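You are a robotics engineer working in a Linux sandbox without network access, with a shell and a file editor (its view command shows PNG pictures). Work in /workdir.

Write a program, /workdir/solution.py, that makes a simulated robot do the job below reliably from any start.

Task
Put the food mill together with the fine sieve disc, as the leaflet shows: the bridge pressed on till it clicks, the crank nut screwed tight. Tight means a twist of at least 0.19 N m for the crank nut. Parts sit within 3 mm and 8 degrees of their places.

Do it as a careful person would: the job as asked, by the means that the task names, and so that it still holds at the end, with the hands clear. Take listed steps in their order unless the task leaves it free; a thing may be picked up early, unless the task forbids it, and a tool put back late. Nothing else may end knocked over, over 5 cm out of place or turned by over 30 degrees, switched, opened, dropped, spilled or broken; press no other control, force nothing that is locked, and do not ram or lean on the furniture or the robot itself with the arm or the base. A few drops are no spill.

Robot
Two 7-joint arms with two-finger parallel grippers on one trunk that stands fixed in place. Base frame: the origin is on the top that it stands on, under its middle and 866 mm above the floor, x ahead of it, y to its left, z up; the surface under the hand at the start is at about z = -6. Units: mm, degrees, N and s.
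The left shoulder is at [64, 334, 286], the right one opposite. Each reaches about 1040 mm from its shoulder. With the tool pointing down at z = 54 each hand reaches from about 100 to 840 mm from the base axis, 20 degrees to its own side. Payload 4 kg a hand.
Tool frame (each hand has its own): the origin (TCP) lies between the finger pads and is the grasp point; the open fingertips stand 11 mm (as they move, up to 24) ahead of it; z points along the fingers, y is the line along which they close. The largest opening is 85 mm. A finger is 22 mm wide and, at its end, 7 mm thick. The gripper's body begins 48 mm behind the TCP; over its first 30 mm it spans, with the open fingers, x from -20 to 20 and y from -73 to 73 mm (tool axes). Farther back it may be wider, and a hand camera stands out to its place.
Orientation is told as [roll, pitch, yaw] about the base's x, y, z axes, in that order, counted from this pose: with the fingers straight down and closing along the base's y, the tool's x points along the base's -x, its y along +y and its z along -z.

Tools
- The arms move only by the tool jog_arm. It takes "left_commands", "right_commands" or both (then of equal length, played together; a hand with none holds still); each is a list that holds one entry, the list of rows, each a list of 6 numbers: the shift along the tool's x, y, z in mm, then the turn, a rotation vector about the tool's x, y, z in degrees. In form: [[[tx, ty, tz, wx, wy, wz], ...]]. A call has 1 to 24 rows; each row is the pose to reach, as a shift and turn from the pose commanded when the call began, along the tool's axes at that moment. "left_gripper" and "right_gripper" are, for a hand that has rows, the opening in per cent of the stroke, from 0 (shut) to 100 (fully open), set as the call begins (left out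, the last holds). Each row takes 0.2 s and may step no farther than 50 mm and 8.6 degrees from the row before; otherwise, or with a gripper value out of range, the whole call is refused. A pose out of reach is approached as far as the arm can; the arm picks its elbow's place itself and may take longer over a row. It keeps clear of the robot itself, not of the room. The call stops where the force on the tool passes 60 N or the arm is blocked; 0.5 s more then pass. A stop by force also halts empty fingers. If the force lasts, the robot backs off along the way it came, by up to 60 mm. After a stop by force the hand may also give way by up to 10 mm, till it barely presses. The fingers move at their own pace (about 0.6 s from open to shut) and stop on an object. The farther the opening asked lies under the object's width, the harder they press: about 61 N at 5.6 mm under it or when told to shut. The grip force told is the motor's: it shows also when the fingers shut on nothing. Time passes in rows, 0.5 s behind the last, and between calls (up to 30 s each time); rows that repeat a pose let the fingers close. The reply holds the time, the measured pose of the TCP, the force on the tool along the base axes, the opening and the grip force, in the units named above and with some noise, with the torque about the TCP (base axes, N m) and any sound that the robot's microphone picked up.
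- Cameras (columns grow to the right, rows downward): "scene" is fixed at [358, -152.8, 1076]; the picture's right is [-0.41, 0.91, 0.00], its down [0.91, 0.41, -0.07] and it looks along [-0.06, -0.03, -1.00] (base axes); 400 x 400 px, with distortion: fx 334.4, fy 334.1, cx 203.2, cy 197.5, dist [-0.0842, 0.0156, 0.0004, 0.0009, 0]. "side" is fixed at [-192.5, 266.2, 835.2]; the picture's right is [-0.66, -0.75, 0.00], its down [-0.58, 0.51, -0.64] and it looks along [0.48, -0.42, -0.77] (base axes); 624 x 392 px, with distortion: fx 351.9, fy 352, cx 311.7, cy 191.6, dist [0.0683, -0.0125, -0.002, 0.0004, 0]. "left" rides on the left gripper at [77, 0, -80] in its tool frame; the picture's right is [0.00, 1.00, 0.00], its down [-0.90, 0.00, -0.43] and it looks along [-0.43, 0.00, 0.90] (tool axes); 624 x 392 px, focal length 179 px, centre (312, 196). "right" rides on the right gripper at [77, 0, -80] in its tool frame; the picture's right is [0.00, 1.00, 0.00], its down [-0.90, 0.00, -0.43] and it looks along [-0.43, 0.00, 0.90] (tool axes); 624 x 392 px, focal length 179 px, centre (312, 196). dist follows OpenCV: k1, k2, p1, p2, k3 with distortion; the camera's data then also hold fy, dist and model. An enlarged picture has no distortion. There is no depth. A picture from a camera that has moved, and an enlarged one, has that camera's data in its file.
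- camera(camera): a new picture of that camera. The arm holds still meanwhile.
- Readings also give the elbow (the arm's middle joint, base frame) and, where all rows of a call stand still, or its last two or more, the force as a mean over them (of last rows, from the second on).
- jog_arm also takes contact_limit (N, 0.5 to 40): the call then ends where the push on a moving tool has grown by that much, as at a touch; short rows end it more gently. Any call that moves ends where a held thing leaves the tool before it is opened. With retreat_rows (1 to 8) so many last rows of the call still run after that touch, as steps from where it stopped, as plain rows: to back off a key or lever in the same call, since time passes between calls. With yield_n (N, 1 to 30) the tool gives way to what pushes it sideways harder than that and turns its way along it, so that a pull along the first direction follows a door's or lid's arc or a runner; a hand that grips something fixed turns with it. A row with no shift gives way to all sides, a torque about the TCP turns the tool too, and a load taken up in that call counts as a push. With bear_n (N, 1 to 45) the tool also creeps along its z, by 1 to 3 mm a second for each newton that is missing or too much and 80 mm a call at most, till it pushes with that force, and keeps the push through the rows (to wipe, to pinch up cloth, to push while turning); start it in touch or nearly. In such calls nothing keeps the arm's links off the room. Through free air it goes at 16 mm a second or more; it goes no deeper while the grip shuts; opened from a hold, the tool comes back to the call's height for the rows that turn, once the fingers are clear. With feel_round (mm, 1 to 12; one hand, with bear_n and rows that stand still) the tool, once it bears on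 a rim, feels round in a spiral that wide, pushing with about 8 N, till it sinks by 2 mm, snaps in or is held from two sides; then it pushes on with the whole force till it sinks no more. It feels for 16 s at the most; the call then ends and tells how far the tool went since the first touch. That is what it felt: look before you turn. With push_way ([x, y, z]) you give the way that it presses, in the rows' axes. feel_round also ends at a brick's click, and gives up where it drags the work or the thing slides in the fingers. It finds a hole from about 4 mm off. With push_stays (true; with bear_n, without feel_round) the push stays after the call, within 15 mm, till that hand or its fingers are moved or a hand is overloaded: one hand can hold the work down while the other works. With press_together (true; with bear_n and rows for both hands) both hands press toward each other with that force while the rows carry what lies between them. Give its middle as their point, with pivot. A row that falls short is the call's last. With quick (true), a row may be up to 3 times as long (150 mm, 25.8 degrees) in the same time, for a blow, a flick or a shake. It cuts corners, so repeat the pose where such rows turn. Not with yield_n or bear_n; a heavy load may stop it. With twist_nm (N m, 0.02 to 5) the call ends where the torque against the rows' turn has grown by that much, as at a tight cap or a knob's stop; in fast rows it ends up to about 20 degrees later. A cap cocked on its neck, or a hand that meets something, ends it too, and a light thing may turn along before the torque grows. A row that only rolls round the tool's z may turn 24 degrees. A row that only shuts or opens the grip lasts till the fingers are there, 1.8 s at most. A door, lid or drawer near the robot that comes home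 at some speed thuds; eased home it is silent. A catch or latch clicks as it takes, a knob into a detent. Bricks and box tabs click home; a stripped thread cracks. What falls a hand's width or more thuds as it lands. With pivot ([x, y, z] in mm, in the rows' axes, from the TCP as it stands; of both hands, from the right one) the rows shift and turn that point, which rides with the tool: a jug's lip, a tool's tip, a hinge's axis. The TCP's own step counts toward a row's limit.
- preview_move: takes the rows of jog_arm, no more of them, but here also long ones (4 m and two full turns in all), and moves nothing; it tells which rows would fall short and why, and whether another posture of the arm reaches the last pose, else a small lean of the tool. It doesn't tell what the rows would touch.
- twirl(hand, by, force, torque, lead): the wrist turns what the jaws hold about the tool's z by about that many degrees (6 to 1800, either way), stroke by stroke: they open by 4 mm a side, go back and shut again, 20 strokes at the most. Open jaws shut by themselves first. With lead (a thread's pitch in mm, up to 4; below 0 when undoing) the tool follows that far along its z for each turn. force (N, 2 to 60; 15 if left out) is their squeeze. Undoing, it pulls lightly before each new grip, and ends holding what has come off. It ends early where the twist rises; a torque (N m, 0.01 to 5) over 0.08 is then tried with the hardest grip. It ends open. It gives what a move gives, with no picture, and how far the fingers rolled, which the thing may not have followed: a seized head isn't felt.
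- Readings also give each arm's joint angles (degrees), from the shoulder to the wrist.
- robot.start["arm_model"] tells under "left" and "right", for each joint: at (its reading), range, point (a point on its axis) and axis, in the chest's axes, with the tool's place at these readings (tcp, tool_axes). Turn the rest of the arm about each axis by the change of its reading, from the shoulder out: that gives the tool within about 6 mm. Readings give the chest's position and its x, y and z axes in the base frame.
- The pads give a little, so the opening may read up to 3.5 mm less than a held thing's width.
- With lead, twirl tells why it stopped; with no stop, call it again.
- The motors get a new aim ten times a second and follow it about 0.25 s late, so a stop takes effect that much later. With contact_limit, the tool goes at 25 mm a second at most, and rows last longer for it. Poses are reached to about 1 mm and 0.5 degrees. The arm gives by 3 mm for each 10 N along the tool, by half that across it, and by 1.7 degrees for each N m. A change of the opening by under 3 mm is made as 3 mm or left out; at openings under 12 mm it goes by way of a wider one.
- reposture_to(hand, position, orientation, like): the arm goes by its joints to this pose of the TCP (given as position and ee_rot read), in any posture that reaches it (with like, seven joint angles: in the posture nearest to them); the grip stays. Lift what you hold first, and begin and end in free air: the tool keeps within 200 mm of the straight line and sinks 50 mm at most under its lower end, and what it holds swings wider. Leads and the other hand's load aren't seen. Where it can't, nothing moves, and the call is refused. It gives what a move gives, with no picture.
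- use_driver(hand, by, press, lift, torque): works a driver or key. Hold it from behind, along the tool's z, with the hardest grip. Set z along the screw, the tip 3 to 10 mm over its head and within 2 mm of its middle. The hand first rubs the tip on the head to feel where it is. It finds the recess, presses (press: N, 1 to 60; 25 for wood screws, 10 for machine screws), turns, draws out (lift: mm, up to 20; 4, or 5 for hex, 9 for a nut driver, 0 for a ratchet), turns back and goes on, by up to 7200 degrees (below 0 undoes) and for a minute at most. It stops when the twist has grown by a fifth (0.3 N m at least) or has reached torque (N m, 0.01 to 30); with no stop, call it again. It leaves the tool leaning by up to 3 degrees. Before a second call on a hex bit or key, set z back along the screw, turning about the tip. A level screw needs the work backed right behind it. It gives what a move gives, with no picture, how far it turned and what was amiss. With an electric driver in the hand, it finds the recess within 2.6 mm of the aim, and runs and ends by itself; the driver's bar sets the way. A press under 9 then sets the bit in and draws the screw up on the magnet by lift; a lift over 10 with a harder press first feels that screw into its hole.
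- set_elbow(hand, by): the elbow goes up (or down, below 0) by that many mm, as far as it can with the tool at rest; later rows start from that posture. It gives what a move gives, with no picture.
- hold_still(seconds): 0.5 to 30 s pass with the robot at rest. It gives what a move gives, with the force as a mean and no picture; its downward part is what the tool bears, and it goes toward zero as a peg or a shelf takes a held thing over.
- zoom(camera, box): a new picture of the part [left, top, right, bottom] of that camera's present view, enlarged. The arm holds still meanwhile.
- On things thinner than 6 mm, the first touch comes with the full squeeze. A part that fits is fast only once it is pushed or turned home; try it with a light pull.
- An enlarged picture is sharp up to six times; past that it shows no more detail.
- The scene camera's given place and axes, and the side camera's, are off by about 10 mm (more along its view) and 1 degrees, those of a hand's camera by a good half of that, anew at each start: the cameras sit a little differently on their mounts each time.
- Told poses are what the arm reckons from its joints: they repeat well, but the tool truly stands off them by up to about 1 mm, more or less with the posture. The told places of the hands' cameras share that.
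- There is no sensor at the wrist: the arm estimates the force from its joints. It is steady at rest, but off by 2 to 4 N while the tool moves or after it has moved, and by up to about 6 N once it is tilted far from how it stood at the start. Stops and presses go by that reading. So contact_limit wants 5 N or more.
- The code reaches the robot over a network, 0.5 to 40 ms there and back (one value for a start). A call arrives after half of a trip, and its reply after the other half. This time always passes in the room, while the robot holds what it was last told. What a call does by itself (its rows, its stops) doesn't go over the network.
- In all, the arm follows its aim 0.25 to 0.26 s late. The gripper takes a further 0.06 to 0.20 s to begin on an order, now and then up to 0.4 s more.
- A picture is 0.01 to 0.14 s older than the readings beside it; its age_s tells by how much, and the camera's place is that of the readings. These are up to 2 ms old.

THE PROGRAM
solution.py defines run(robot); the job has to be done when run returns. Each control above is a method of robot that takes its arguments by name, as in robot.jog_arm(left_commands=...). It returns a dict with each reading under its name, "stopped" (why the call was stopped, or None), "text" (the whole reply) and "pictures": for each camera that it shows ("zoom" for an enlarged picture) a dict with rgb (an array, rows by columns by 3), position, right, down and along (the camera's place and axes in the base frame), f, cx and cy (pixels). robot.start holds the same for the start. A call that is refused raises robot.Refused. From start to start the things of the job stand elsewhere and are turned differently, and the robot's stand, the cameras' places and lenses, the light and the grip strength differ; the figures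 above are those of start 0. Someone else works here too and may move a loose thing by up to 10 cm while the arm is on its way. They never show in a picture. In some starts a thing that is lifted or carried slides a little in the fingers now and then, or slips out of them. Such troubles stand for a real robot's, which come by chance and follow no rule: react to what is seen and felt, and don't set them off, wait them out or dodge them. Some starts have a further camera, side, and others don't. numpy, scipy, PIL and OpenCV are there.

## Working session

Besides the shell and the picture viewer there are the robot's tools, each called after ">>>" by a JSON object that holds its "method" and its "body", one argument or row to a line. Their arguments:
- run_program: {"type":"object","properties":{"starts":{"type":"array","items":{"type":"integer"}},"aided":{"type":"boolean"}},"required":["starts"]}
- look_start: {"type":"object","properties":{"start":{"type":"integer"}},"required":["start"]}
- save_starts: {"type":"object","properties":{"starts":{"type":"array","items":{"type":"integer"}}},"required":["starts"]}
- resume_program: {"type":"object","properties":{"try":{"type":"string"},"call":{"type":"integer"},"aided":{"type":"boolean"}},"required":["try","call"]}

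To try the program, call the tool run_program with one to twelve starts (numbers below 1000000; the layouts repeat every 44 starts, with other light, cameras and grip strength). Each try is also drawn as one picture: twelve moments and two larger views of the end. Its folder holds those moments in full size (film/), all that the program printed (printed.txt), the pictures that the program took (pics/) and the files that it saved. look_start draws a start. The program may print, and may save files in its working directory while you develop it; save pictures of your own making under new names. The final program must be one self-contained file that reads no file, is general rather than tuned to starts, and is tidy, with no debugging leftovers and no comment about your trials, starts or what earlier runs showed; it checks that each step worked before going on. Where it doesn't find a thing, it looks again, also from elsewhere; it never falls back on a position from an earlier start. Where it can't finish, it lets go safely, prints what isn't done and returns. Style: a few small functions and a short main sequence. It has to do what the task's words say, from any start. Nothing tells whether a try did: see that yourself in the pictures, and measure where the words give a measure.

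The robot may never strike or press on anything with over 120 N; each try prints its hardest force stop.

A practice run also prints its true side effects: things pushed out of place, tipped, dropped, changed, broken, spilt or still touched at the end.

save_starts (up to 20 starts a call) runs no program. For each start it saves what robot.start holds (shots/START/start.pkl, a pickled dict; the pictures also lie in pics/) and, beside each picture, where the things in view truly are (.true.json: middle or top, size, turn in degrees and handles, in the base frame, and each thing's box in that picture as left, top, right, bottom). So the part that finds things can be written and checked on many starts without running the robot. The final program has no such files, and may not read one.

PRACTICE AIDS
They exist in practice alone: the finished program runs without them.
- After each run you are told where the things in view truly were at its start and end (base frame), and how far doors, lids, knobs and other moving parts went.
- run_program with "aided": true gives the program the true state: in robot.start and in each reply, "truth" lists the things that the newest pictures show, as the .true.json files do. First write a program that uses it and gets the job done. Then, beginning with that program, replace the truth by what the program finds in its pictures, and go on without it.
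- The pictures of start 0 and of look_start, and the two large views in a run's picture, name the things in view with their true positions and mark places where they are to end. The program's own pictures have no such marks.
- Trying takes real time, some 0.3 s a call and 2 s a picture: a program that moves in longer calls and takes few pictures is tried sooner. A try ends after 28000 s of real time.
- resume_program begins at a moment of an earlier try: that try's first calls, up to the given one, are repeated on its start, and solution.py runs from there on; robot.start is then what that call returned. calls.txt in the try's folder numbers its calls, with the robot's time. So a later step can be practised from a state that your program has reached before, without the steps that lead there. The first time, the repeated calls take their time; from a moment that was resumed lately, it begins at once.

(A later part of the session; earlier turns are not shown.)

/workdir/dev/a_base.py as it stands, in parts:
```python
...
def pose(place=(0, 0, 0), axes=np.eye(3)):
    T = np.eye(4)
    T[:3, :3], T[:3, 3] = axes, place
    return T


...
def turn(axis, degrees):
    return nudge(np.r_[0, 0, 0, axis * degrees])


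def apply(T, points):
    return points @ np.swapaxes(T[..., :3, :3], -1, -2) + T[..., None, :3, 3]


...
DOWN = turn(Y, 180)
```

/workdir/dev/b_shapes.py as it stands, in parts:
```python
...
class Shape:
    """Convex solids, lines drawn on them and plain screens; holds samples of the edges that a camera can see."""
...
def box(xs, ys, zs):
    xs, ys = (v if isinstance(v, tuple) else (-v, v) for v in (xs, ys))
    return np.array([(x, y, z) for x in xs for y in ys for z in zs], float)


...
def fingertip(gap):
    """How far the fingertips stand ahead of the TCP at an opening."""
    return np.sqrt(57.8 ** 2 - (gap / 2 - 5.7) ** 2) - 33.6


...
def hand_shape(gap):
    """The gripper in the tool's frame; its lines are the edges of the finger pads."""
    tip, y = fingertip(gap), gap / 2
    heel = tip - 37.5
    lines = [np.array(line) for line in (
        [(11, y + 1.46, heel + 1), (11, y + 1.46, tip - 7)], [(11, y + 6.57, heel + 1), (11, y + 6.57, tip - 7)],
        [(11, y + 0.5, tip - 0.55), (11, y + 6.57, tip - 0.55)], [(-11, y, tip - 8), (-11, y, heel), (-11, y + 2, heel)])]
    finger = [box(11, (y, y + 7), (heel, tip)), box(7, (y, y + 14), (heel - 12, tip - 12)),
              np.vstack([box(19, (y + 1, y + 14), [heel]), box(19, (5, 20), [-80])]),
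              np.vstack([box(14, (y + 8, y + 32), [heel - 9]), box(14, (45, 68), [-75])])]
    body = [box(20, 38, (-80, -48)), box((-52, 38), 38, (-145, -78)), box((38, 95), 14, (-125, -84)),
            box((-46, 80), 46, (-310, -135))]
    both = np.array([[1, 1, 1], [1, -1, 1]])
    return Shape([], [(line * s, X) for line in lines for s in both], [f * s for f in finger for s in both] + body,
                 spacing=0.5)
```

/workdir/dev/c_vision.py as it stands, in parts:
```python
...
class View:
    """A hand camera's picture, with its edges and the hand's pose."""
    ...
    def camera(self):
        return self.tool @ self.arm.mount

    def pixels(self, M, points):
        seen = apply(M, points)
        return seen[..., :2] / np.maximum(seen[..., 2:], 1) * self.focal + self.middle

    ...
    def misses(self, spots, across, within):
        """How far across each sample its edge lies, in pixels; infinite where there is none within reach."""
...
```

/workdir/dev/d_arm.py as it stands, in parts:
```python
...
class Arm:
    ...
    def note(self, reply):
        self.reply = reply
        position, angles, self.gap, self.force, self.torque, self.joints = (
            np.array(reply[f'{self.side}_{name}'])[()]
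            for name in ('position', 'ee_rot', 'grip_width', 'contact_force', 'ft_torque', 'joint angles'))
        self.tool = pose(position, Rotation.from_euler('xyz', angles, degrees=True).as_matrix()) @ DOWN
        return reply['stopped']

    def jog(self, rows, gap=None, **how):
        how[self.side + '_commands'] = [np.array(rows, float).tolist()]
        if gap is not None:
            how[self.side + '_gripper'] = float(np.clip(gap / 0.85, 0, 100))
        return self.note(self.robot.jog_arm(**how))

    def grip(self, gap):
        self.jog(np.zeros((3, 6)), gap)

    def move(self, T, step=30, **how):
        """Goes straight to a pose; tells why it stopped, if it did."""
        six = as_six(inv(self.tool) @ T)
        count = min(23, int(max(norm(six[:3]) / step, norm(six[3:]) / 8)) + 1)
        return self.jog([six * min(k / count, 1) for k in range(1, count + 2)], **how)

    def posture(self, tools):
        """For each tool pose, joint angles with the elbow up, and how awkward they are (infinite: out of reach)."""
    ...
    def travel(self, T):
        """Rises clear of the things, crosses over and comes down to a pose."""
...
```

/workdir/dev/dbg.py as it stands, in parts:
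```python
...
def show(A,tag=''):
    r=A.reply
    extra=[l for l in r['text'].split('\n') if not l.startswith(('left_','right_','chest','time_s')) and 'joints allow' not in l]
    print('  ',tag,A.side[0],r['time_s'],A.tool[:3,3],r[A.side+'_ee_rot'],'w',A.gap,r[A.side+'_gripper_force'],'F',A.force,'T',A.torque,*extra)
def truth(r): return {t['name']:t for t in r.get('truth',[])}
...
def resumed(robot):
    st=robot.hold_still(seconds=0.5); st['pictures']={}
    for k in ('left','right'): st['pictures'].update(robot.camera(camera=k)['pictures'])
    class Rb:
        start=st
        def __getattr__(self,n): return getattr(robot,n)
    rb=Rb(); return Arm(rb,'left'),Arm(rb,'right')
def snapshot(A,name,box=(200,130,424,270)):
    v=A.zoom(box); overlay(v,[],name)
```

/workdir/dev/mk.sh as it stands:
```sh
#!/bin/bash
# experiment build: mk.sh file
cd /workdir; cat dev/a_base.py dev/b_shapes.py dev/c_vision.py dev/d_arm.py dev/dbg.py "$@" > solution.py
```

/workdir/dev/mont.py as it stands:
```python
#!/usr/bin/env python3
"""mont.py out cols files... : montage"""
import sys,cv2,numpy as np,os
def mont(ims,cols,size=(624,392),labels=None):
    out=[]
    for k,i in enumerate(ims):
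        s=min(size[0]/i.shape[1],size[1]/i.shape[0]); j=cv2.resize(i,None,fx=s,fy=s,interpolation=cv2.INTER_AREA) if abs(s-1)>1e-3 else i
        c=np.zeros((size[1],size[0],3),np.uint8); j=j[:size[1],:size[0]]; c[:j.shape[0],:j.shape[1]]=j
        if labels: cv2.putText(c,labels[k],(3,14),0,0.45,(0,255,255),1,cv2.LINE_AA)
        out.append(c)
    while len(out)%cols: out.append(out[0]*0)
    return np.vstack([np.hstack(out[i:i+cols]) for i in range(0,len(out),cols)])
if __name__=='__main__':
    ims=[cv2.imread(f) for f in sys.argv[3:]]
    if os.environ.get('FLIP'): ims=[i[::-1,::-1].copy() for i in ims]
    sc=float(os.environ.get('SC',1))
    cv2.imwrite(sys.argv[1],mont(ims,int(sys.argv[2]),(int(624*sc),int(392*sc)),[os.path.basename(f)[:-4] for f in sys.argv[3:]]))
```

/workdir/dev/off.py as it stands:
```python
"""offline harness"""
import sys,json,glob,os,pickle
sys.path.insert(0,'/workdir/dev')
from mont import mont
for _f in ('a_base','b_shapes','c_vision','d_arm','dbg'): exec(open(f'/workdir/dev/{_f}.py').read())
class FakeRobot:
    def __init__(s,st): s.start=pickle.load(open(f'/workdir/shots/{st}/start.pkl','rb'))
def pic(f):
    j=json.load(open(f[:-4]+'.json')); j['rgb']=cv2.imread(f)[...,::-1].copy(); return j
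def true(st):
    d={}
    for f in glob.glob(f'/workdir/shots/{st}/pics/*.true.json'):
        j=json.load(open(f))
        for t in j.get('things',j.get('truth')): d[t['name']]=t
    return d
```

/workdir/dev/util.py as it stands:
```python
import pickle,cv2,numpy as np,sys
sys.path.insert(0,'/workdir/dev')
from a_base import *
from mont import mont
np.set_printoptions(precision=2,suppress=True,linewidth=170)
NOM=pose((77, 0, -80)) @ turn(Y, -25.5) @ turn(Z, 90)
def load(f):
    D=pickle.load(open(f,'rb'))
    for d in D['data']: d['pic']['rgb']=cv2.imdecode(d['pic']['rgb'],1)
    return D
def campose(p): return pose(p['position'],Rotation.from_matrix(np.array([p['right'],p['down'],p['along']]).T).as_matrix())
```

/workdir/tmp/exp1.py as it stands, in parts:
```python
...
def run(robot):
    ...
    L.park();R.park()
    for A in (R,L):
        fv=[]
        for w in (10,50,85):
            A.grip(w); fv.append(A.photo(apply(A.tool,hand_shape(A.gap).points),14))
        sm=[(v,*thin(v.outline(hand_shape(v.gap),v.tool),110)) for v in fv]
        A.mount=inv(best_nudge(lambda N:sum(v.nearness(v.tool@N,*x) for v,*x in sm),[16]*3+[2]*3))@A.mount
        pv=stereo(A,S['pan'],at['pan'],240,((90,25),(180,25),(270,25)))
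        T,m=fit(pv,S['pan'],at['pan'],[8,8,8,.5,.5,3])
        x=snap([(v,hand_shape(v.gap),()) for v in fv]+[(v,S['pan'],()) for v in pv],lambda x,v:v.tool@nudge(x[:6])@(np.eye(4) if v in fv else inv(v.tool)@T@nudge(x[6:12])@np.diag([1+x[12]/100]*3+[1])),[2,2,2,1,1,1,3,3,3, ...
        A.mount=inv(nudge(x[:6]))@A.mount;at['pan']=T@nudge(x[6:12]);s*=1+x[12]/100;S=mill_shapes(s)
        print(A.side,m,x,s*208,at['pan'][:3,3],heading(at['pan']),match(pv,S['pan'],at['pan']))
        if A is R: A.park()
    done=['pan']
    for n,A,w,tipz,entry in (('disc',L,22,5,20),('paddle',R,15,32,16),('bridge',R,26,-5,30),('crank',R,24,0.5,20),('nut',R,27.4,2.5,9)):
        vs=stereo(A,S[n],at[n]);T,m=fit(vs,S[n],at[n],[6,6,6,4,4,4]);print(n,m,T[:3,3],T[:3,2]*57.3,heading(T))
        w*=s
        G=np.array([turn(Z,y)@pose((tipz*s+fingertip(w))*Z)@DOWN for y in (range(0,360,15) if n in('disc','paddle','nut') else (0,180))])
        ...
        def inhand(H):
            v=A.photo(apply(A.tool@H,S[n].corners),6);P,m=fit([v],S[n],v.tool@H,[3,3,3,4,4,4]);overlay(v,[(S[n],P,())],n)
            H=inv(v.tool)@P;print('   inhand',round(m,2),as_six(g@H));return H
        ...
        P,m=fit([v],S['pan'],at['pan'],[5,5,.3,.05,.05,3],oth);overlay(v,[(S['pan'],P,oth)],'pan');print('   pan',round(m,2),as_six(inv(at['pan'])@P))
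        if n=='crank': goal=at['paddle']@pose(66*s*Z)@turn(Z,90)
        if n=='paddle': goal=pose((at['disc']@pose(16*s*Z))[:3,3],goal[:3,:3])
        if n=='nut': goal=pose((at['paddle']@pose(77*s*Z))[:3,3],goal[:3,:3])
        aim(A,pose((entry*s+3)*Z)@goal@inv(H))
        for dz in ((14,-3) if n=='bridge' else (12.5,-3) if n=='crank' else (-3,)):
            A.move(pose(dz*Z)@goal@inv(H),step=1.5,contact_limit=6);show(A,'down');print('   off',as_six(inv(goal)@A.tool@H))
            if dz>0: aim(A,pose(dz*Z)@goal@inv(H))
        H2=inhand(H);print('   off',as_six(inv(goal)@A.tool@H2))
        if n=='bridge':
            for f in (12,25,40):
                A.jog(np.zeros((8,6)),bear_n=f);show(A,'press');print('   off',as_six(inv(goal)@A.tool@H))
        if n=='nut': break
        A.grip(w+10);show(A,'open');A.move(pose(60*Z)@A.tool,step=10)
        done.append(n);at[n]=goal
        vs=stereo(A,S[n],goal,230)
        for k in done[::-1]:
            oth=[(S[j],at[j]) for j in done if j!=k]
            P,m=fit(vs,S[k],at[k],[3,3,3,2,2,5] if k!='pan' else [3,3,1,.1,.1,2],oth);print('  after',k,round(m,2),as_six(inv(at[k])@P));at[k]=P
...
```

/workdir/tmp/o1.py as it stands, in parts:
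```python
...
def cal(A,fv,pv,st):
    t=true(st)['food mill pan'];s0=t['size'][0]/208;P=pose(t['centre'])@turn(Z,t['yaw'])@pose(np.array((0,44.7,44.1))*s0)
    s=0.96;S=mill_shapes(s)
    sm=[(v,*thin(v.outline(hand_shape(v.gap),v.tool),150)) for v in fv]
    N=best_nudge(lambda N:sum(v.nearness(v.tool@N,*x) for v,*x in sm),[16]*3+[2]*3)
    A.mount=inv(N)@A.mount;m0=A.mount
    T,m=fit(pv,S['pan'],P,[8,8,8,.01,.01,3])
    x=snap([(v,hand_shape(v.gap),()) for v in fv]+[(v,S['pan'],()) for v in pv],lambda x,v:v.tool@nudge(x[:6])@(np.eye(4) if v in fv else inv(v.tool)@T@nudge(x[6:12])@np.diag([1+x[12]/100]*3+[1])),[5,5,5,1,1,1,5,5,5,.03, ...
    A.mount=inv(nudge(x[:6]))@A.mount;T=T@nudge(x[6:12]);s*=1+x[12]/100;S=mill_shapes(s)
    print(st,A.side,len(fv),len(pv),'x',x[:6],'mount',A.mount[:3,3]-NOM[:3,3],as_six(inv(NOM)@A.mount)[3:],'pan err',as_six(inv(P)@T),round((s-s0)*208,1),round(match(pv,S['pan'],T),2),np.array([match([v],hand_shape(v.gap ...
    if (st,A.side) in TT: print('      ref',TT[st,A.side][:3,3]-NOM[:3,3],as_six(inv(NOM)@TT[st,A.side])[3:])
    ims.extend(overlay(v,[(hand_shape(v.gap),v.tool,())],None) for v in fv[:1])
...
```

View /workdir/tmp/a.png

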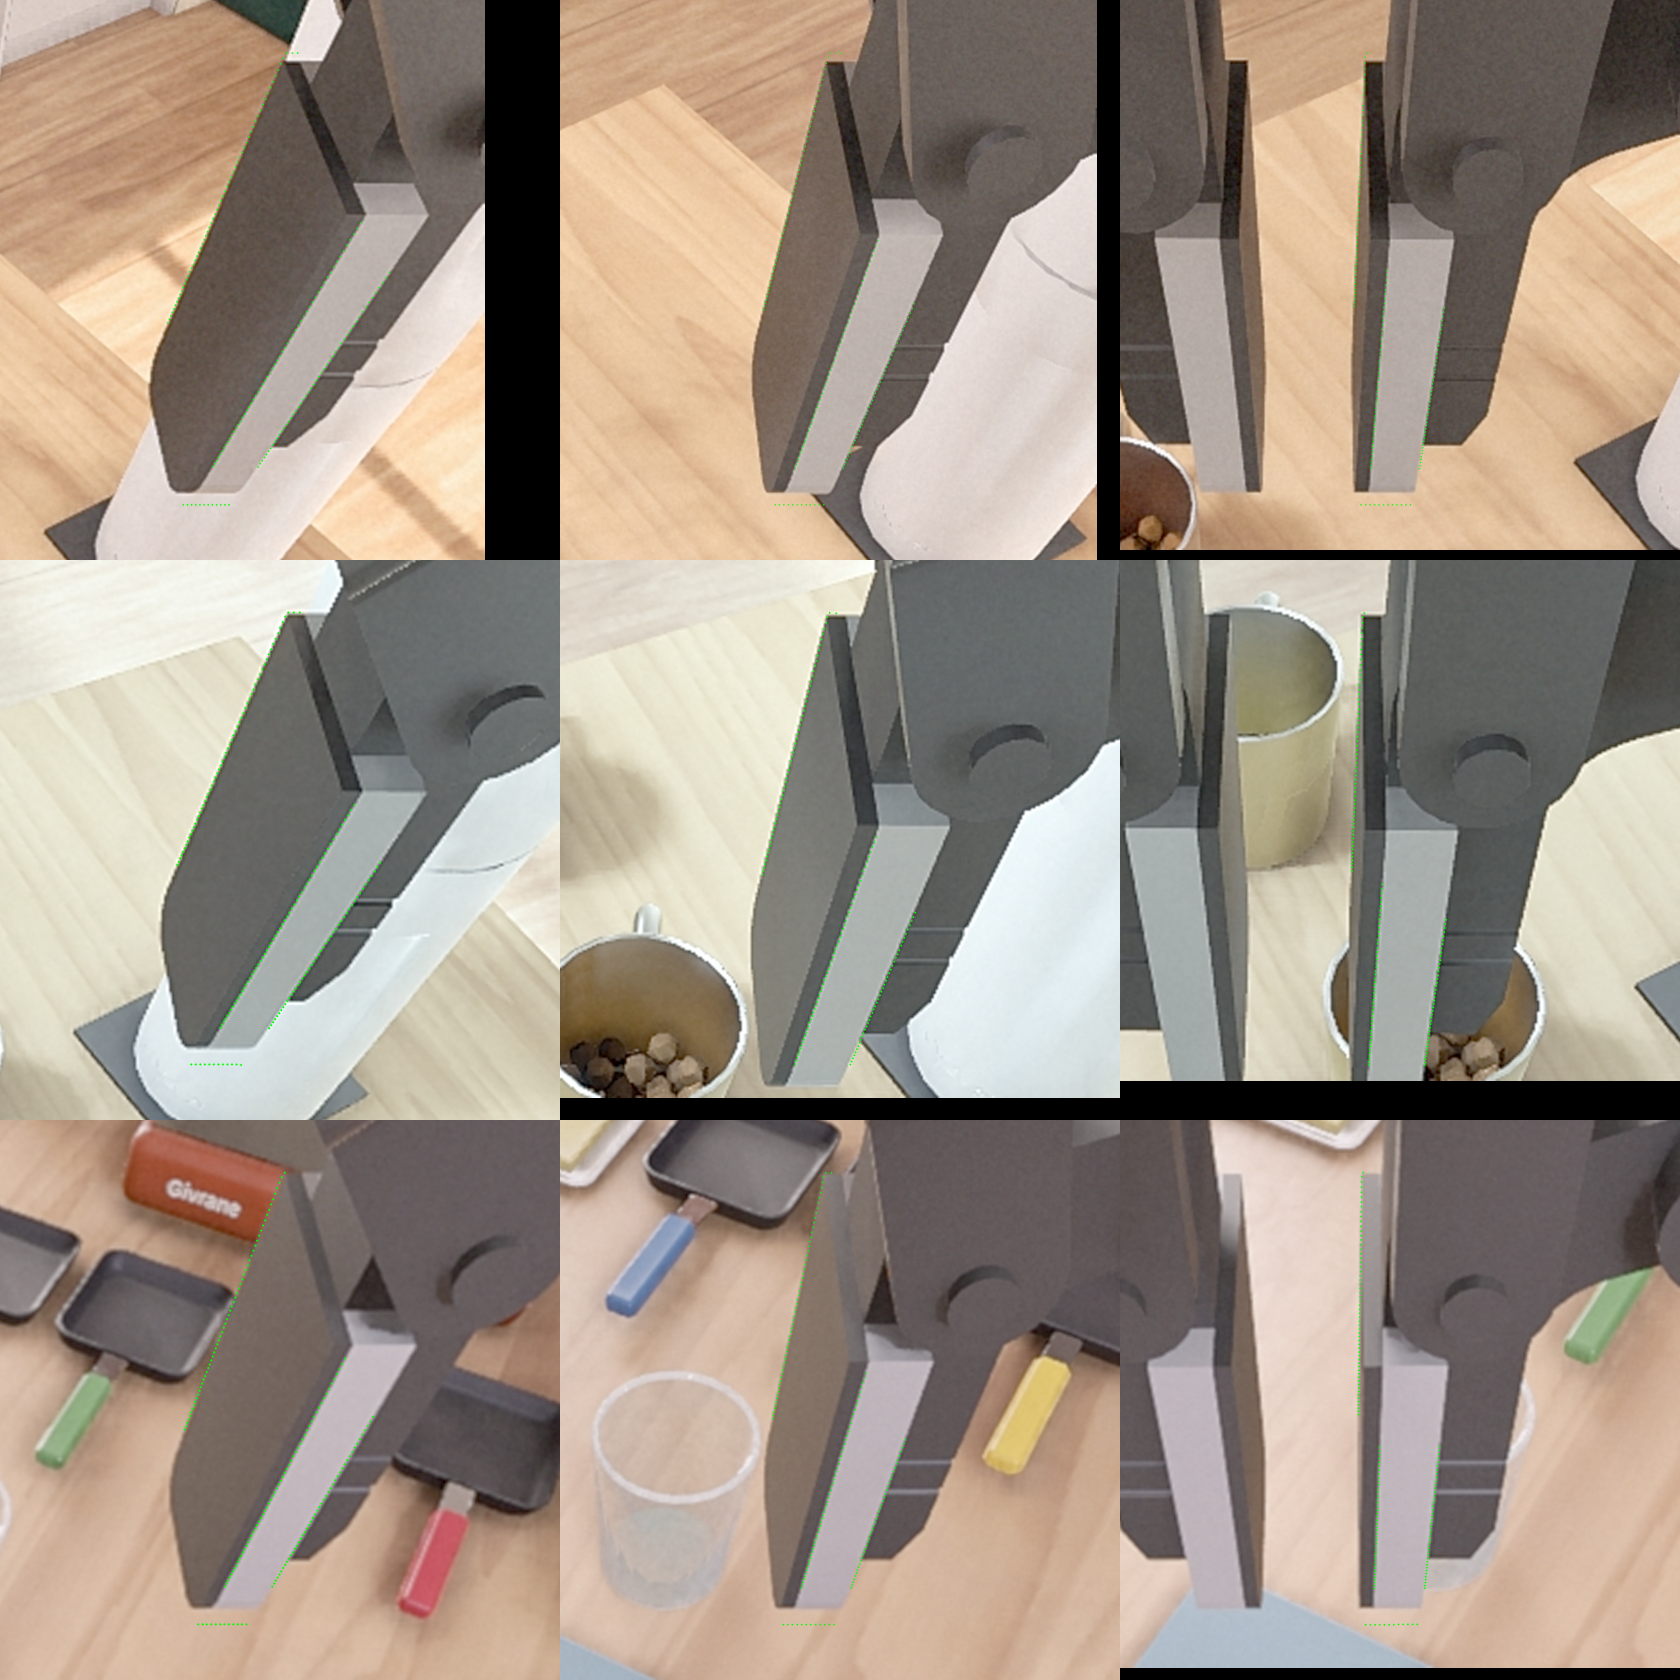

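```bash
cd /workdir && cat > tmp/o3.py <<'E'
exec(open('/workdir/dev/off.py').read())
from util import load,NOM
G,TT,SS=pickle.load(open('data/geostate.pkl','rb'))
for st in (34,13,7,39):
  D=load(f'data/geo{st}.pkl');rb=FakeRobot(st)
  for side in ('left','right'):
    A=Arm(rb,side);A.mount=TT[st,side];out=[]
    for d in D['data']:
        if d['side']==side and d['tag']=='finger':
            A.gap=d['gap'];v=View(A,d['pic']);y=v.gap/2;tip=fingertip(v.gap)
            for x,y0,y1,z in ((11,.5,6,-4.2),(11,2,6,-37.5),(-11,.3,2.5,-37.3),(7.5,7.5,10.5,-11)):
                sh=Shape([],[(np.array([(x,s*(y+y0),tip+z),(x,s*(y+y1),tip+z)]),X) for s in(1,-1)],[box(1,1,(-300,-299))],spacing=.3)
                p,sp,ac=sh.points,v.pixels(inv(A.mount),sh.points),np.full(len(sh.points),np.pi/2)
                m=v.misses(sp,ac,5);k=(v.pixels(inv(A.mount),p+Z)-sp)[:,1].mean()
                out.append(z+np.median(m[np.isfinite(m)])/k if np.isfinite(m).any() else np.nan)
    print(st,side,np.array(out).reshape(-1,4).T.ravel())
E
python3 tmp/o3.py
```

```text
34 left [ -3.46  -3.53  -3.47 -37.56 -37.39 -37.39 -37.47 -37.34 -37.31    nan    nan    nan]
34 right [ -2.77  -2.86  -2.91 -36.99 -36.85 -36.87 -36.83 -36.72 -36.76    nan    nan    nan]
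13 left [ -3.52  -3.59  -3.58 -37.63 -37.5  -37.51 -37.48 -37.41 -37.39    nan    nan    nan]
13 right [ -3.55  -3.64  -3.5  -37.37 -37.39 -37.38 -37.11 -37.04 -37.      nan    nan    nan]
7 left [ -3.43  -3.41  -3.39 -37.65 -37.37 -37.41 -37.39 -37.18 -37.26    nan    nan    nan]
7 right [ -3.5   -3.59  -3.62 -37.51 -37.52 -37.48 -37.27 -37.36 -37.29    nan    nan    nan]
39 left [ -3.58  -3.41  -3.6  -37.67 -37.5  -37.5  -37.51 -37.35 -37.37    nan    nan    nan]
39 right [ -3.54  -3.51    nan -37.5  -37.36 -37.41 -37.38 -37.26 -37.32    nan    nan    nan]
```

```bash
cd /workdir && python3 - <<'E'
s=open('dev/b_shapes.py').read()
old=s[s.index("    lines = [np.array(line) for line in ("):s.index("    finger = [box")]
new='''    lines = [np.array(line) for line in (
        [(11, y + 1.46, tip - 7), (11, y + 1.46, heel), (11, y + 6.57, heel), (11, y + 6.57, tip - 7)],
        [(11, y + 0.5, tip - 3.55), (11, y + 6, tip - 3.55)], [(-11, y, tip - 8), (-11, y, heel), (-11, y + 3, heel)])]
'''
s=s.replace(old,new)
open('dev/b_shapes.py','w').write(s)
E
python3 tmp/o1.py
```

```text
23 right 3 3 x [-0.05 -0.01 -0.    0.   -0.2  -0.04] mount [-2.28 -0.9   6.63] [-0.41 -0.3   0.71] pan err [-0.12  0.8   0.38 -0.01  0.01  0.21] -0.3 0.85 [0.99 0.98 0.99]
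23 left 3 3 x [0. 0. 0. 0. 0. 0.] mount [ 3.74 -0.72 -4.61] [ 0.35 -0.33 -0.16] pan err [ 2.19  6.88 -5.56  0.   -0.    2.42] 4.7 0.0 [0. 0. 0.]
34 right 3 3 x [ 0.06 -0.   -0.09  0.13  0.33  0.04] mount [-2.38 -1.03 10.03] [-0.3  -0.4  -0.08] pan err [-0.69  0.48 -0.01  0.01  0.02  0.  ] 0.5 0.85 [0.97 0.97 1.  ]
      ref [-2.17 -0.96 11.07] [-0.49 -0.43 -0.05]
34 left 3 3 x [ 0.06 -0.   -0.14  0.01  0.07 -0.03] mount [-5.65  0.97  7.15] [ 0.53  0.05 -0.55] pan err [-0.02  0.42 -0.38 -0.01  0.   -0.18] 0.0 0.84 [0.92 0.97 0.96]
      ref [-5.48  0.93  7.45] [ 0.37  0.03 -0.63]
13 right 3 3 x [-0.02  0.    0.5   0.07 -0.55  0.01] mount [-1.49 -2.06  0.08] [-0.53  0.25  0.27] pan err [ 0.04 -0.14  1.46 -0.01  0.01  0.05] -1.5 0.82 [0.98 0.98 0.98]
      ref [-1.75 -1.98 -0.01] [-0.31  0.21  0.3 ]
13 left 3 3 x [0. 0. 0. 0. 0. 0.] mount [ 3.29 -3.34 -4.3 ] [0.88 0.15 0.09] pan err [ 2.19  6.88 -5.56  0.   -0.    2.42] -8.3 0.0 [0. 0. 0.]
      ref [ 3.56 -3.46 -3.84] [0.7  0.24 0.18]
7 right 3 3 x [-0.09 -0.04  0.34  0.17 -0.76  0.05] mount [-1.6   1.58  5.89] [-0.19 -0.43  0.33] pan err [-1.05 -0.73  0.42 -0.    0.01  0.5 ] -0.8 0.86 [0.98 0.95 0.95]
      ref [-1.62  1.7   6.04] [-0.16 -0.49  0.32]
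7 left 3 3 x [-0.02 -0.01 -0.09  0.18 -0.04  0.04] mount [4.28 2.19 0.04] [ 0.54  0.1  -0.55] pan err [-0.33  0.76 -0.49 -0.   -0.    0.44] -0.1 0.86 [0.94 0.99 0.97]
      ref [4.62 2.25 0.59] [ 0.28  0.09 -0.52]
39 right 3 3 x [ 0.1   0.   -0.37  0.01  0.49  0.09] mount [-1.9  -2.06 -2.41] [-0.56  0.21 -0.49] pan err [-0.02  0.86  0.09  0.01 -0.   -0.36] -0.2 0.88 [1.   1.   0.99]
      ref [-1.8  -1.88 -2.18] [-0.64  0.12 -0.47]
39 left 3 3 x [ 0.02  0.   -0.02  0.06  0.19  0.16] mount [-1.03 -0.79  1.48] [-0.21 -0.35 -0.57] pan err [ 0.85  1.48  0.76  0.01 -0.01 -0.39] -1.1 0.82 [0.94 0.93 0.89]
      ref [-1.05 -0.45  1.46] [-0.17 -0.49 -0.45]
```

```bash
cd /workdir && python3 - <<'E'
s=open('dev/b_shapes.py').read()
s=s.replace("box((38, 95), 14, (-125, -84))","box((38, 95), 14, (-125, -98))")
open('dev/b_shapes.py','w').write(s)
s=open('tmp/exp1.py').read()
s=s.replace("[2,2,2,1,1,1,3,3,3,.1,.1,2,3],(8,6,6,4,4,3,3,2,2)","[5,5,5,1,1,1,5,5,5,.03,.03,2,3],(12,12,8,8,6,6,4,4,3,3,2,2)").replace("[8,8,8,.5,.5,3]","[8,8,8,.01,.01,3]")
s=s.replace("        H2=inhand(H)","""        if n in('crank','nut'):
            A.jog(np.zeros((4,6)),bear_n=8,feel_round=3) if (inv(goal)@A.tool@H)[2,3]>(2.5 if n=='crank' else 99) else 0;show(A,'feel')
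        H2=inhand(H)""").replace("for f in (12,25,40):","for f in (12,25):")
open('tmp/exp1.py','w').write(s)
E
python3 tmp/o1.py | grep -A1 -E "^(23|13) left"; dev/mk.sh tmp/exp1.py
```

```text
23 left 3 3 x [ 0.04  0.01 -0.04  0.14 -0.21  0.19] mount [ 3.4  -1.2  -4.86] [ 0.56 -0.12 -0.27] pan err [-0.    0.27  0.79  0.    0.01  0.22] -0.1 0.87 [0.51 0.85 0.89]
34 right 3 3 x [ 0.06 -0.   -0.09  0.13  0.33  0.04] mount [-2.38 -1.03 10.03] [-0.3  -0.4  -0.08] pan err [-0.69  0.48 -0.01  0.01  0.02  0.  ] 0.5 0.85 [0.97 0.97 1.  ]
--
13 left 3 3 x [ 0.01 -0.01 -0.22  0.19  0.13 -0.01] mount [ 3.47 -3.59 -3.89] [0.75 0.31 0.18] pan err [-0.55  0.74 -0.06 -0.01  0.01  0.09] -0.3 0.83 [0.94 0.98 0.96]
      ref [ 3.56 -3.46 -3.84] [0.7  0.24 0.18]
```

>>> {"method": "run_program", "body": {
  "starts": [23],
  "aided": true
}}

```text
start 23: the program ran to its end; ended at 381 s after 239 calls; force stops 0; side effects: fm nut is still touched; picture: runs/011_start23/film.png
truly, at the start (base frame, mm): food mill pan middle [382.0, 147.0, 44.0], turned -99.0 degrees; fine sieve disc middle [318.0, 422.0, 19.0], turned -10.0 degrees; mill paddle middle [307.0, -54.0, 52.0], turned -78.0 degrees; mill crank middle [327.0, -183.0, 33.0], turned -98.0 degrees; mill bridge middle [420.0, -134.0, 18.0], turned -98.0 degrees; crank nut middle [205.0, -149.0, 10.0], turned 24.0 degrees; nutcracker lever middle [735.0, 253.0, 195.0], turned to -0.0 degrees (shut 0.0, open 62.0); food mill right board middle [340.0, -123.0, 12.0], turned -98.0 degrees; hazelnut cup middle [264.0, -321.0, 30.0], turned -128.0 degrees; food mill leaflet middle [627.0, -24.0, 125.0], turned -98.0 degrees
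truly, at the end (base frame, mm): food mill pan middle [382.0, 147.0, 44.0], turned -99.0 degrees; fine sieve disc middle [423.0, 141.0, 33.0], turned 171.0 degrees; mill paddle middle [435.0, 139.0, 68.0], turned -98.0 degrees; mill crank middle [456.0, 137.0, 114.0], turned -8.0 degrees; mill bridge middle [424.0, 140.0, 90.0], turned -99.0 degrees; crank nut middle [426.0, 142.0, 121.0], turned -127.0 degrees; food mill leaflet middle [627.0, -24.0, 125.0], turned -98.0 degrees; food mill right board middle [340.0, -123.0, 12.0], turned -98.0 degrees; food mill left board middle [402.0, 421.0, -2.0], turned -99.0 degrees; juice glass middle [382.0, 615.0, 33.0], turned 82.0 degrees; nutcracker lever middle [735.0, 253.0, 195.0], turned to -0.0 degrees (shut 0.0, open 62.0); nutcracker middle [705.0, 257.0, 28.0], turned -98.0 degrees; coarse sieve disc middle [468.0, 467.0, 19.0], turned -99.0 degrees; raclette pan middle [326.0, 826.0, 3.0], turned -8.0 degrees
truly, parts that move: nutcracker lever turns from 0 (shut) to 62 (open) degrees: -0 at the start, -0 to -0 on the way, -0 at the end; oat flaker crank turns from 0 (shut) to 360 (open) degrees: 0 at the start, 0 to 0 on the way, 0 at the end
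   inhand 0.84 [-0.36  0.13 -0.29 -0.28  0.2  -0.43]
   pan 0.93 [ 0.02 -0.04 -0.19  0.03  0.01 -0.  ]
   aim 4 [ 0.07 -0.07  0.75] [0.15 0.05 0.05]
   down r 300.6 [423.9 140.8 133. ] [-0.4, -0.3, 172.0] w 22.2 42.0 F [-1.6 -1.2  0.3] T [ 0.17 -0.31 -0.01]
   off [-0.6  -0.11 12.88 -0.15  0.15  0.05]
   aim 7 [0.57 0.23 0.22] [0.15 0.35 0.05]
   down r 310.9 [424.2 141.  120.1] [-0.5, 0.0, 172.0] w 22.2 41.3 F [-2.  -1.8  4.3] T [ 0.05 -0.2   0.01]
   off [-0.13  0.12 -0.02 -0.05 -0.15  0.05]
   feel r 310.9 [424.2 141.  120.1] [-0.5, 0.0, 172.0] w 22.2 41.3 F [-2.  -1.8  4.3] T [ 0.05 -0.2   0.01]
   inhand 0.86 [-0.1  -0.27 -0.06  0.15 -0.06  0.29]
   off [ 0.13 -0.28  0.2   0.38 -0.42  0.77]
   open r 312.6 [424.2 141.1 117.2] [-0.5, 0.0, 172.0] w 32.8 0.0 F [-1.6 -0.6  1.1] T [ 0.03 -0.32 -0.02]
  after crank 0.59 [1.64 0.1  0.21 0.63 2.96 1.96]
  after bridge 0.87 [-0.09  0.03 -0.22 -0.41 -0.04  0.07]
  after paddle 0.85 [ 0.16 -0.15  0.07 -0.97 -0.02  0.31]
  after disc 0.91 [ 0.72 -0.31 -1.79  0.85  1.71  0.19]
  after pan 0.92 [-0.14  0.09 -0.14  0.03 -0.09  0.37]
nut 0.6701640947620082 [ 205.21 -148.21    4.05] [ 0.08  0.02 57.3 ] 24.838988797989487
   at r 355.6 [ 204.8 -148.4   30.5] [0.0, 0.2, 24.8] w 41.7 0.1 F [-0.6  0.   1.3] T [-0.09 -0.17  0.12]
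   shut r 358.4 [ 204.8 -148.4   30.6] [0.0, 0.1, 24.8] w 26.1 42.2 F [-0.4  0.1  1.8] T [-0.09 -0.14  0.12]
   lift r 360.6 [ 205.2 -148.4   61.1] [0.0, 0.1, 24.8] w 26.1 41.2 F [-1.4 -0.8 -0.2] T [-0.03 -0.21 -0.08]
   inhand 0.67 [ 0.7  -0.28 -0.75 -1.05 -0.37 -4.02]
   over r 371.1 [424.3 141.7 152.6] [1.0, 0.5, -124.4] w 26.1 41.7 F [-2.1 -0.8  1.3] T [-0.03 -0.39  0.06]
   inhand 0.67 [ 0.34  0.05 -0.32  0.14 -0.23 -2.31]
   pan 0.91 [ 0.5  -0.   -0.29  0.    0.01 -0.29]
   aim 7 [-0.47 -0.04 -1.17] [ 0.04  0.09 -0.09]
   down r 381.3 [425.9 142.3 140.4] [-0.1, 0.4, -126.2] w 26.1 41.9 F [-1.9 -1.1  1.9] T [ 0.05 -0.29 -0.02] stopped in row 7 (right hand): the force on the tool changed by as much as was asked; the commanded pose now lies on the row's line, as far along as the tool got
   off [-1.44 -0.23  8.19  0.04  0.11  0.01]
   feel r 381.3 [425.9 142.3 140.4] [-0.1, 0.4, -126.2] w 26.1 41.9 F [-1.9 -1.1  1.9] T [ 0.05 -0.29 -0.02] stopped in row 7 (right hand): the force on the tool changed by as much as was asked; the commanded pose now lies on the row's line, as far along as the tool got
   inhand 0.68 [-0.04  0.01 -0.01 -0.01  0.24 -2.06]
   off [-1.81 -0.29  8.51 -0.12  0.57  0.26]
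```

```bash
cd /workdir && grep -E "after|press|^right|^left|^disc|^paddle|^bridge|^crank|shut" runs/011_start23/printed.txt | cut -c1-170; cat >> dev/dbg.py <<'E'
def tr(robot,names=('crank nut','mill crank','mill paddle','food mill pan'),cam='right'):
    t=truth(robot.camera(camera=cam)); print('      TR',*[(n[-5:],t[n]['centre'],t[n]['yaw'],t[n].get('tilt')) for n in names if n in t])
E
cat > tmp/exp2.py <<'E'
def run(robot):
    L,R=resumed(robot);A=R
    show(A,'start');snapshot(A,'start');tr(robot)
    A.jog(np.zeros((8,6)),bear_n=5);show(A,'bear');snapshot(A,'bear');tr(robot)
    for i in range(6):
        A.note(robot.twirl(hand='right',by=360,force=20,lead=1.0,torque=0.25));show(A,'twirl');snapshot(A,'tw');tr(robot)
        if A.reply['stopped']: break
E
dev/mk.sh tmp/exp2.py
```

```text
right 0.5501883655995737 [-0.03 -0.    0.13 -0.   -0.46  0.03 -0.05 -2.98  1.51  0.    0.   -0.37 -2.52] 194.6502507587718 [424.13 140.47  85.84] -98.76795107690235 0.851
left 0.7237740670106577 [-0.06 -0.01 -0.    0.   -0.47  0.   -0.93  0.7   1.23  0.01  0.    0.12  0.06] 194.77152122969923 [423.72 140.3   86.22] -98.74172338512341 0.862
disc 0.8884331669439822 [317.48 422.04   4.09] [-0.11  0.02 57.3 ] -6.440470501794126
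   shut l 89.8 [317.3 421.7  32.7] [0.2, 0.1, -126.2] w 20.3 42.0 F [-0.3 -1.2  0.5] T [ 0.01 -0.07 -0.19]
  after disc 0.72 [ 0.75 -0.7  -0.49  0.22  0.03  0.01]
  after pan 0.8 [-0.37 -0.12 -0.43  0.06  0.04  0.04]
paddle 0.8980281493868449 [296.69 -56.05  16.75] [ 0.01 -0.07 57.3 ] -77.8346310472782
   shut r 160.6 [296.1 -56.4  71.4] [0.0, 0.2, -78.0] w 14.0 41.8 F [ 0.  -0.3  1.2] T [ 0.05 -0.01  0.07]
  after paddle 0.88 [-0.58  0.4   0.19  0.03  0.09 -0.11]
  after disc 0.87 [-0.57 -0.5  -0.24  0.06 -0.11 -0.56]
  after pan 0.85 [ 0.08  0.54 -0.27  0.01  0.07 -0.06]
bridge 0.9644209806747219 [ 419.31 -133.56   13.72] [ 0.26 -0.19 57.3 ] -97.89458704923372
   shut r 215.7 [ 419.2 -133.4   32.5] [-0.3, 0.5, -97.9] w 24.6 41.7 F [-1.3 -1.4  0.8] T [ 0.19 -0.28  0.07]
   press r 247.5 [424.5 140.6 104.6] [-0.7, 0.6, -98.9] w 24.6 41.9 F [-4.4 -5.2 11.3] T [-0.09 -0.34  0.12] heard: snap
   press r 249.6 [424.7 140.7 104.6] [-0.9, 0.6, -98.9] w 24.6 42.3 F [-6.8 -9.4 23.9] T [-0.21 -0.11  0.14]
  after bridge 0.95 [-0.12 -0.04  0.25  0.36  0.03 -0.27]
  after paddle 0.81 [ 0.08  0.1   0.15 -0.46  0.13  0.33]
  after disc 0.82 [-0.79  0.38  1.78 -0.93 -1.12  2.57]
  after pan 0.92 [-0.07 -0.08  0.41 -0.09  0.04 -0.13]
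crank 0.8828723565042493 [ 330.69 -153.4    12.11] [ 0.15 -0.37 57.3 ] -97.93868551026682
   shut r 284.8 [ 331.3 -153.8   36.8] [0.2, -0.3, 81.7] w 22.2 42.4 F [-0.8 -1.3  1.4] T [ 0.12 -0.28  0.07]
  after crank 0.59 [1.64 0.1  0.21 0.63 2.96 1.96]
  after bridge 0.87 [-0.09  0.03 -0.22 -0.41 -0.04  0.07]
  after paddle 0.85 [ 0.16 -0.15  0.07 -0.97 -0.02  0.31]
  after disc 0.91 [ 0.72 -0.31 -1.79  0.85  1.71  0.19]
  after pan 0.92 [-0.14  0.09 -0.14  0.03 -0.09  0.37]
   shut r 358.4 [ 204.8 -148.4   30.6] [0.0, 0.1, 24.8] w 26.1 42.2 F [-0.4  0.1  1.8] T [-0.09 -0.14  0.12]
```

>>> {"method": "resume_program", "body": {
  "try": "011_start23",
  "call": 239,
  "aided": true
}}

```text
start 23: the program ran to its end; ended at 566 s after 26 calls; force stops 0; side effects: none; picture: runs/012_start23/film.png
truly, at the start (base frame, mm): food mill pan middle [382.0, 147.0, 44.0], turned -99.0 degrees; fine sieve disc middle [318.0, 422.0, 19.0], turned -10.0 degrees; mill paddle middle [307.0, -54.0, 52.0], turned -78.0 degrees; mill crank middle [327.0, -183.0, 33.0], turned -98.0 degrees; mill bridge middle [420.0, -134.0, 18.0], turned -98.0 degrees; crank nut middle [205.0, -149.0, 10.0], turned 24.0 degrees; nutcracker lever middle [735.0, 253.0, 195.0], turned to -0.0 degrees (shut 0.0, open 62.0); food mill right board middle [340.0, -123.0, 12.0], turned -98.0 degrees; hazelnut cup middle [264.0, -321.0, 30.0], turned -128.0 degrees; food mill leaflet middle [627.0, -24.0, 125.0], turned -98.0 degrees
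truly, at the end (base frame, mm): food mill pan middle [382.0, 146.0, 44.0], turned -100.0 degrees; fine sieve disc middle [423.0, 139.0, 33.0], turned 169.0 degrees; mill paddle middle [418.0, 149.0, 68.0], turned 28.0 degrees; mill crank middle [409.0, 167.0, 114.0], turned 118.0 degrees; mill bridge middle [424.0, 139.0, 90.0], turned -100.0 degrees; crank nut middle [423.0, 140.0, 115.0], turned -110.0 degrees; food mill leaflet middle [627.0, -24.0, 125.0], turned -98.0 degrees; food mill right board middle [340.0, -123.0, 12.0], turned -98.0 degrees; food mill left board middle [402.0, 421.0, -2.0], turned -99.0 degrees; juice glass middle [382.0, 615.0, 33.0], turned 82.0 degrees; nutcracker middle [705.0, 257.0, 28.0], turned -98.0 degrees; nutcracker lever middle [735.0, 253.0, 195.0], turned to -0.0 degrees (shut 0.0, open 62.0); coarse sieve disc middle [468.0, 467.0, 19.0], turned -99.0 degrees; raclette pan middle [326.0, 826.0, 3.0], turned -8.0 degrees
truly, parts that move: nutcracker lever turns from 0 (shut) to 62 (open) degrees: -0 at the start, -0 to -0 on the way, -0 at the end; oat flaker crank turns from 0 (shut) to 360 (open) degrees: 0 at the start, 0 to 0 on the way, 0 at the end
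tart r 382.3 [425.6 141.1 140.2] [-0.1, 0.4, -126.2] w 26.1 42.1 F [-1.7 -1.   1.2] T [ 0.03 -0.23 -0.03]
      TR ('k nut', [426.0, 141.0, 120.0], -127.0, 0) ('crank', [456.0, 137.0, 114.0], -8.0, 5) ('addle', [435.0, 139.0, 68.0], -98.0, 2) ('l pan', [382.0, 147.0, 44.0], -99.0, 0)
   bear r 384.7 [424.9 141.1 137.7] [-0.1, 0.4, -126.2] w 26.1 42.0 F [-1.8 -1.3  5. ] T [-0.02 -0.14 -0.02]
      TR ('k nut', [425.0, 141.0, 118.0], -127.0, 1) ('crank', [455.0, 137.0, 114.0], -8.0, 5) ('addle', [435.0, 139.0, 68.0], -98.0, 2) ('l pan', [382.0, 147.0, 44.0], -99.0, 0)
   twirl r 407.1 [423.2 140.2 137.2] [-0.2, -0.4, 53.8] w 38.6 0.1 F [-1.2 -1.3 -0.2] T [ 0.04 -0.19 -0.01] fingers rolled: 360.0 strokes: 3
      TR ('k nut', [424.0, 141.0, 117.0], -127.0, 1) ('crank', [411.0, 113.0, 116.0], -115.0, 2) ('addle', [420.0, 131.0, 68.0], 152.0, 1) ('l pan', [382.0, 147.0, 44.0], -99.0, 0)
   twirl r 438.5 [423.2 140.4 136.9] [-0.7, -0.3, 54.1] w 38.6 0.0 F [-0.7 -0.4  0.4] T [ 0.   -0.17  0.03] fingers rolled: 360.0 strokes: 3
      TR ('k nut', [424.0, 141.0, 117.0], -123.0, 0) ('crank', [438.0, 168.0, 115.0], 64.0, 3) ('addle', [429.0, 151.0, 68.0], -27.0, 0) ('l pan', [382.0, 147.0, 44.0], -99.0, 0)
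   twirl r 470.6 [422.7 140.4 136.4] [-0.5, -0.3, 53.7] w 38.6 0.0 F [-0.8 -0.7  1. ] T [-0.01 -0.35  0.1 ] fingers rolled: 360.0 strokes: 3
      TR ('k nut', [425.0, 140.0, 116.0], -122.0, 0) ('crank', [424.0, 110.0, 116.0], -90.0, 1) ('addle', [424.0, 129.0, 68.0], 178.0, 0) ('l pan', [382.0, 147.0, 44.0], -99.0, 0)
   twirl r 502.4 [423.5 140.6 136.2] [-0.7, -0.3, 53.5] w 38.6 0.0 F [-0.8  0.   1.5] T [-0.07 -0.2   0.01] fingers rolled: 360.0 strokes: 3
      TR ('k nut', [423.0, 141.0, 116.0], -116.0, 2) ('crank', [408.0, 169.0, 114.0], 119.0, 6) ('addle', [419.0, 150.0, 68.0], 29.0, 2) ('l pan', [382.0, 147.0, 44.0], -99.0, 0)
   twirl r 534.2 [423.6 141.  136.4] [-0.3, -0.2, 53.1] w 38.2 0.1 F [-0.8 -0.3  1.2] T [-0.1  -0.15  0.08] fingers rolled: 360.0 strokes: 3
      TR ('k nut', [424.0, 138.0, 115.0], -113.0, 1) ('crank', [439.0, 111.0, 114.0], -60.0, 6) ('addle', [430.0, 129.0, 68.0], -150.0, 1) ('l pan', [382.0, 146.0, 44.0], -100.0, 0)
   twirl r 565.7 [422.9 139.3 136.3] [-0.4, -0.1, 53.2] w 37.8 0.0 F [-0.2 -1.3  1.6] T [ 0.12 -0.15  0.02] fingers rolled: 360.0 strokes: 3
      TR ('k nut', [423.0, 140.0, 115.0], -110.0, 1) ('crank', [409.0, 167.0, 114.0], 118.0, 6) ('addle', [418.0, 149.0, 68.0], 28.0, 1) ('l pan', [382.0, 146.0, 44.0], -100.0, 0)
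```

```bash
cd /workdir/runs/012_start23 && SC=0.75 python3 ../../dev/mont.py ../../tmp/a.png 4 ov00*
```

```text
(no output)
```

View /workdir/tmp/a.png

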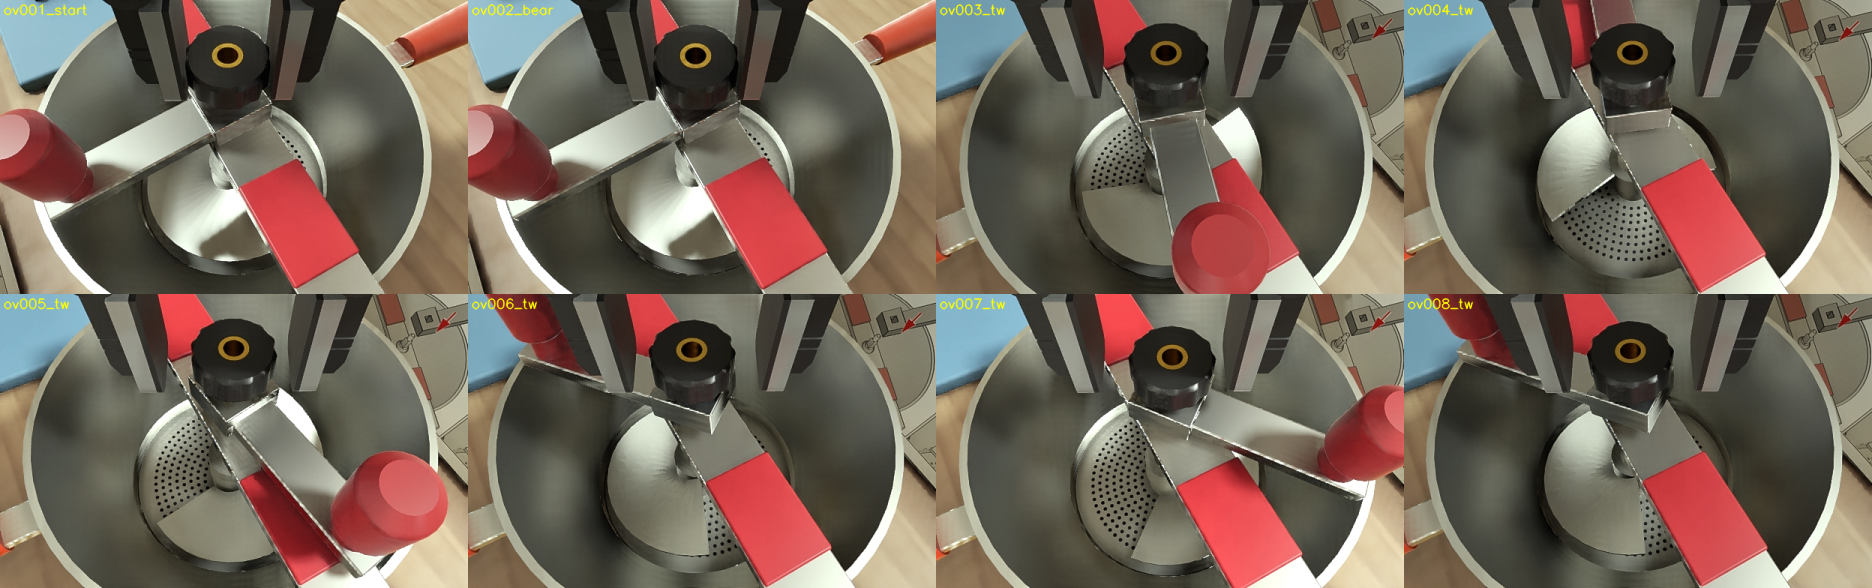

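```bash
cd /workdir && cat runs/012_start23/calls.txt | tail -28 | tr '\n' ';'; cat > tmp/exp2.py <<'E'
def run(robot):
    L,R=resumed(robot);A=R;s=.936
    t=truth(robot.camera(camera='right'))['mill crank']
    C=pose(t['centre'])@turn(Z,t['yaw'])@pose(-s*np.array((32,0,22.4)))
    T=np.array([C@pose(s*np.array((64,0,31)))@turn(Y,lean)@DOWN@turn(Z,roll)@pose(-14*Z) for lean in (60,70) for roll in (0,180)])
    q,c=L.posture(T);print(q,c,[apply(k,L.mount[None,:3,3]) for k in T])
    T=T[1]
    L.grip(42);L.travel(T@pose(-150*Z));show(L,'pre')
    L.move(T@pose(-40*Z));show(L,'near');snapshot(L,'near',(100,0,524,270))
    L.move(T,step=5,contact_limit=10);show(L,'at')
    L.grip(23);show(L,'cage');snapshot(L,'cage',(100,0,524,270))
    for i in range(10):
        A.note(robot.twirl(hand='right',by=360,force=20,lead=1.0,torque=0.25));show(A,'twirl');snapshot(A,'tw');tr(robot)
        L.note(A.reply);show(L,'left')
        if A.reply['stopped']: break
    snapshot(L,'end',(100,0,524,270))
E
dev/mk.sh tmp/exp2.py
```

```text
238 381.3 s jog_arm;239 381.3 s zoom;240 382.3 s hold_still;241 382.4 s camera;242 382.4 s camera;243 382.4 s zoom;244 382.5 s camera;245 384.7 s jog_arm;246 384.7 s zoom;247 384.8 s camera;248 407.1 s twirl;249 407.1 s zoom;250 407.2 s camera;251 438.5 s twirl;252 438.6 s zoom;253 438.6 s camera;254 470.6 s twirl;255 470.6 s zoom;256 470.7 s camera;257 502.4 s twirl;258 502.4 s zoom;259 502.5 s camera;260 534.2 s twirl;261 534.2 s zoom;262 534.3 s camera;263 565.7 s twirl;264 565.7 s zoom;265 565.8 s camera;
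```

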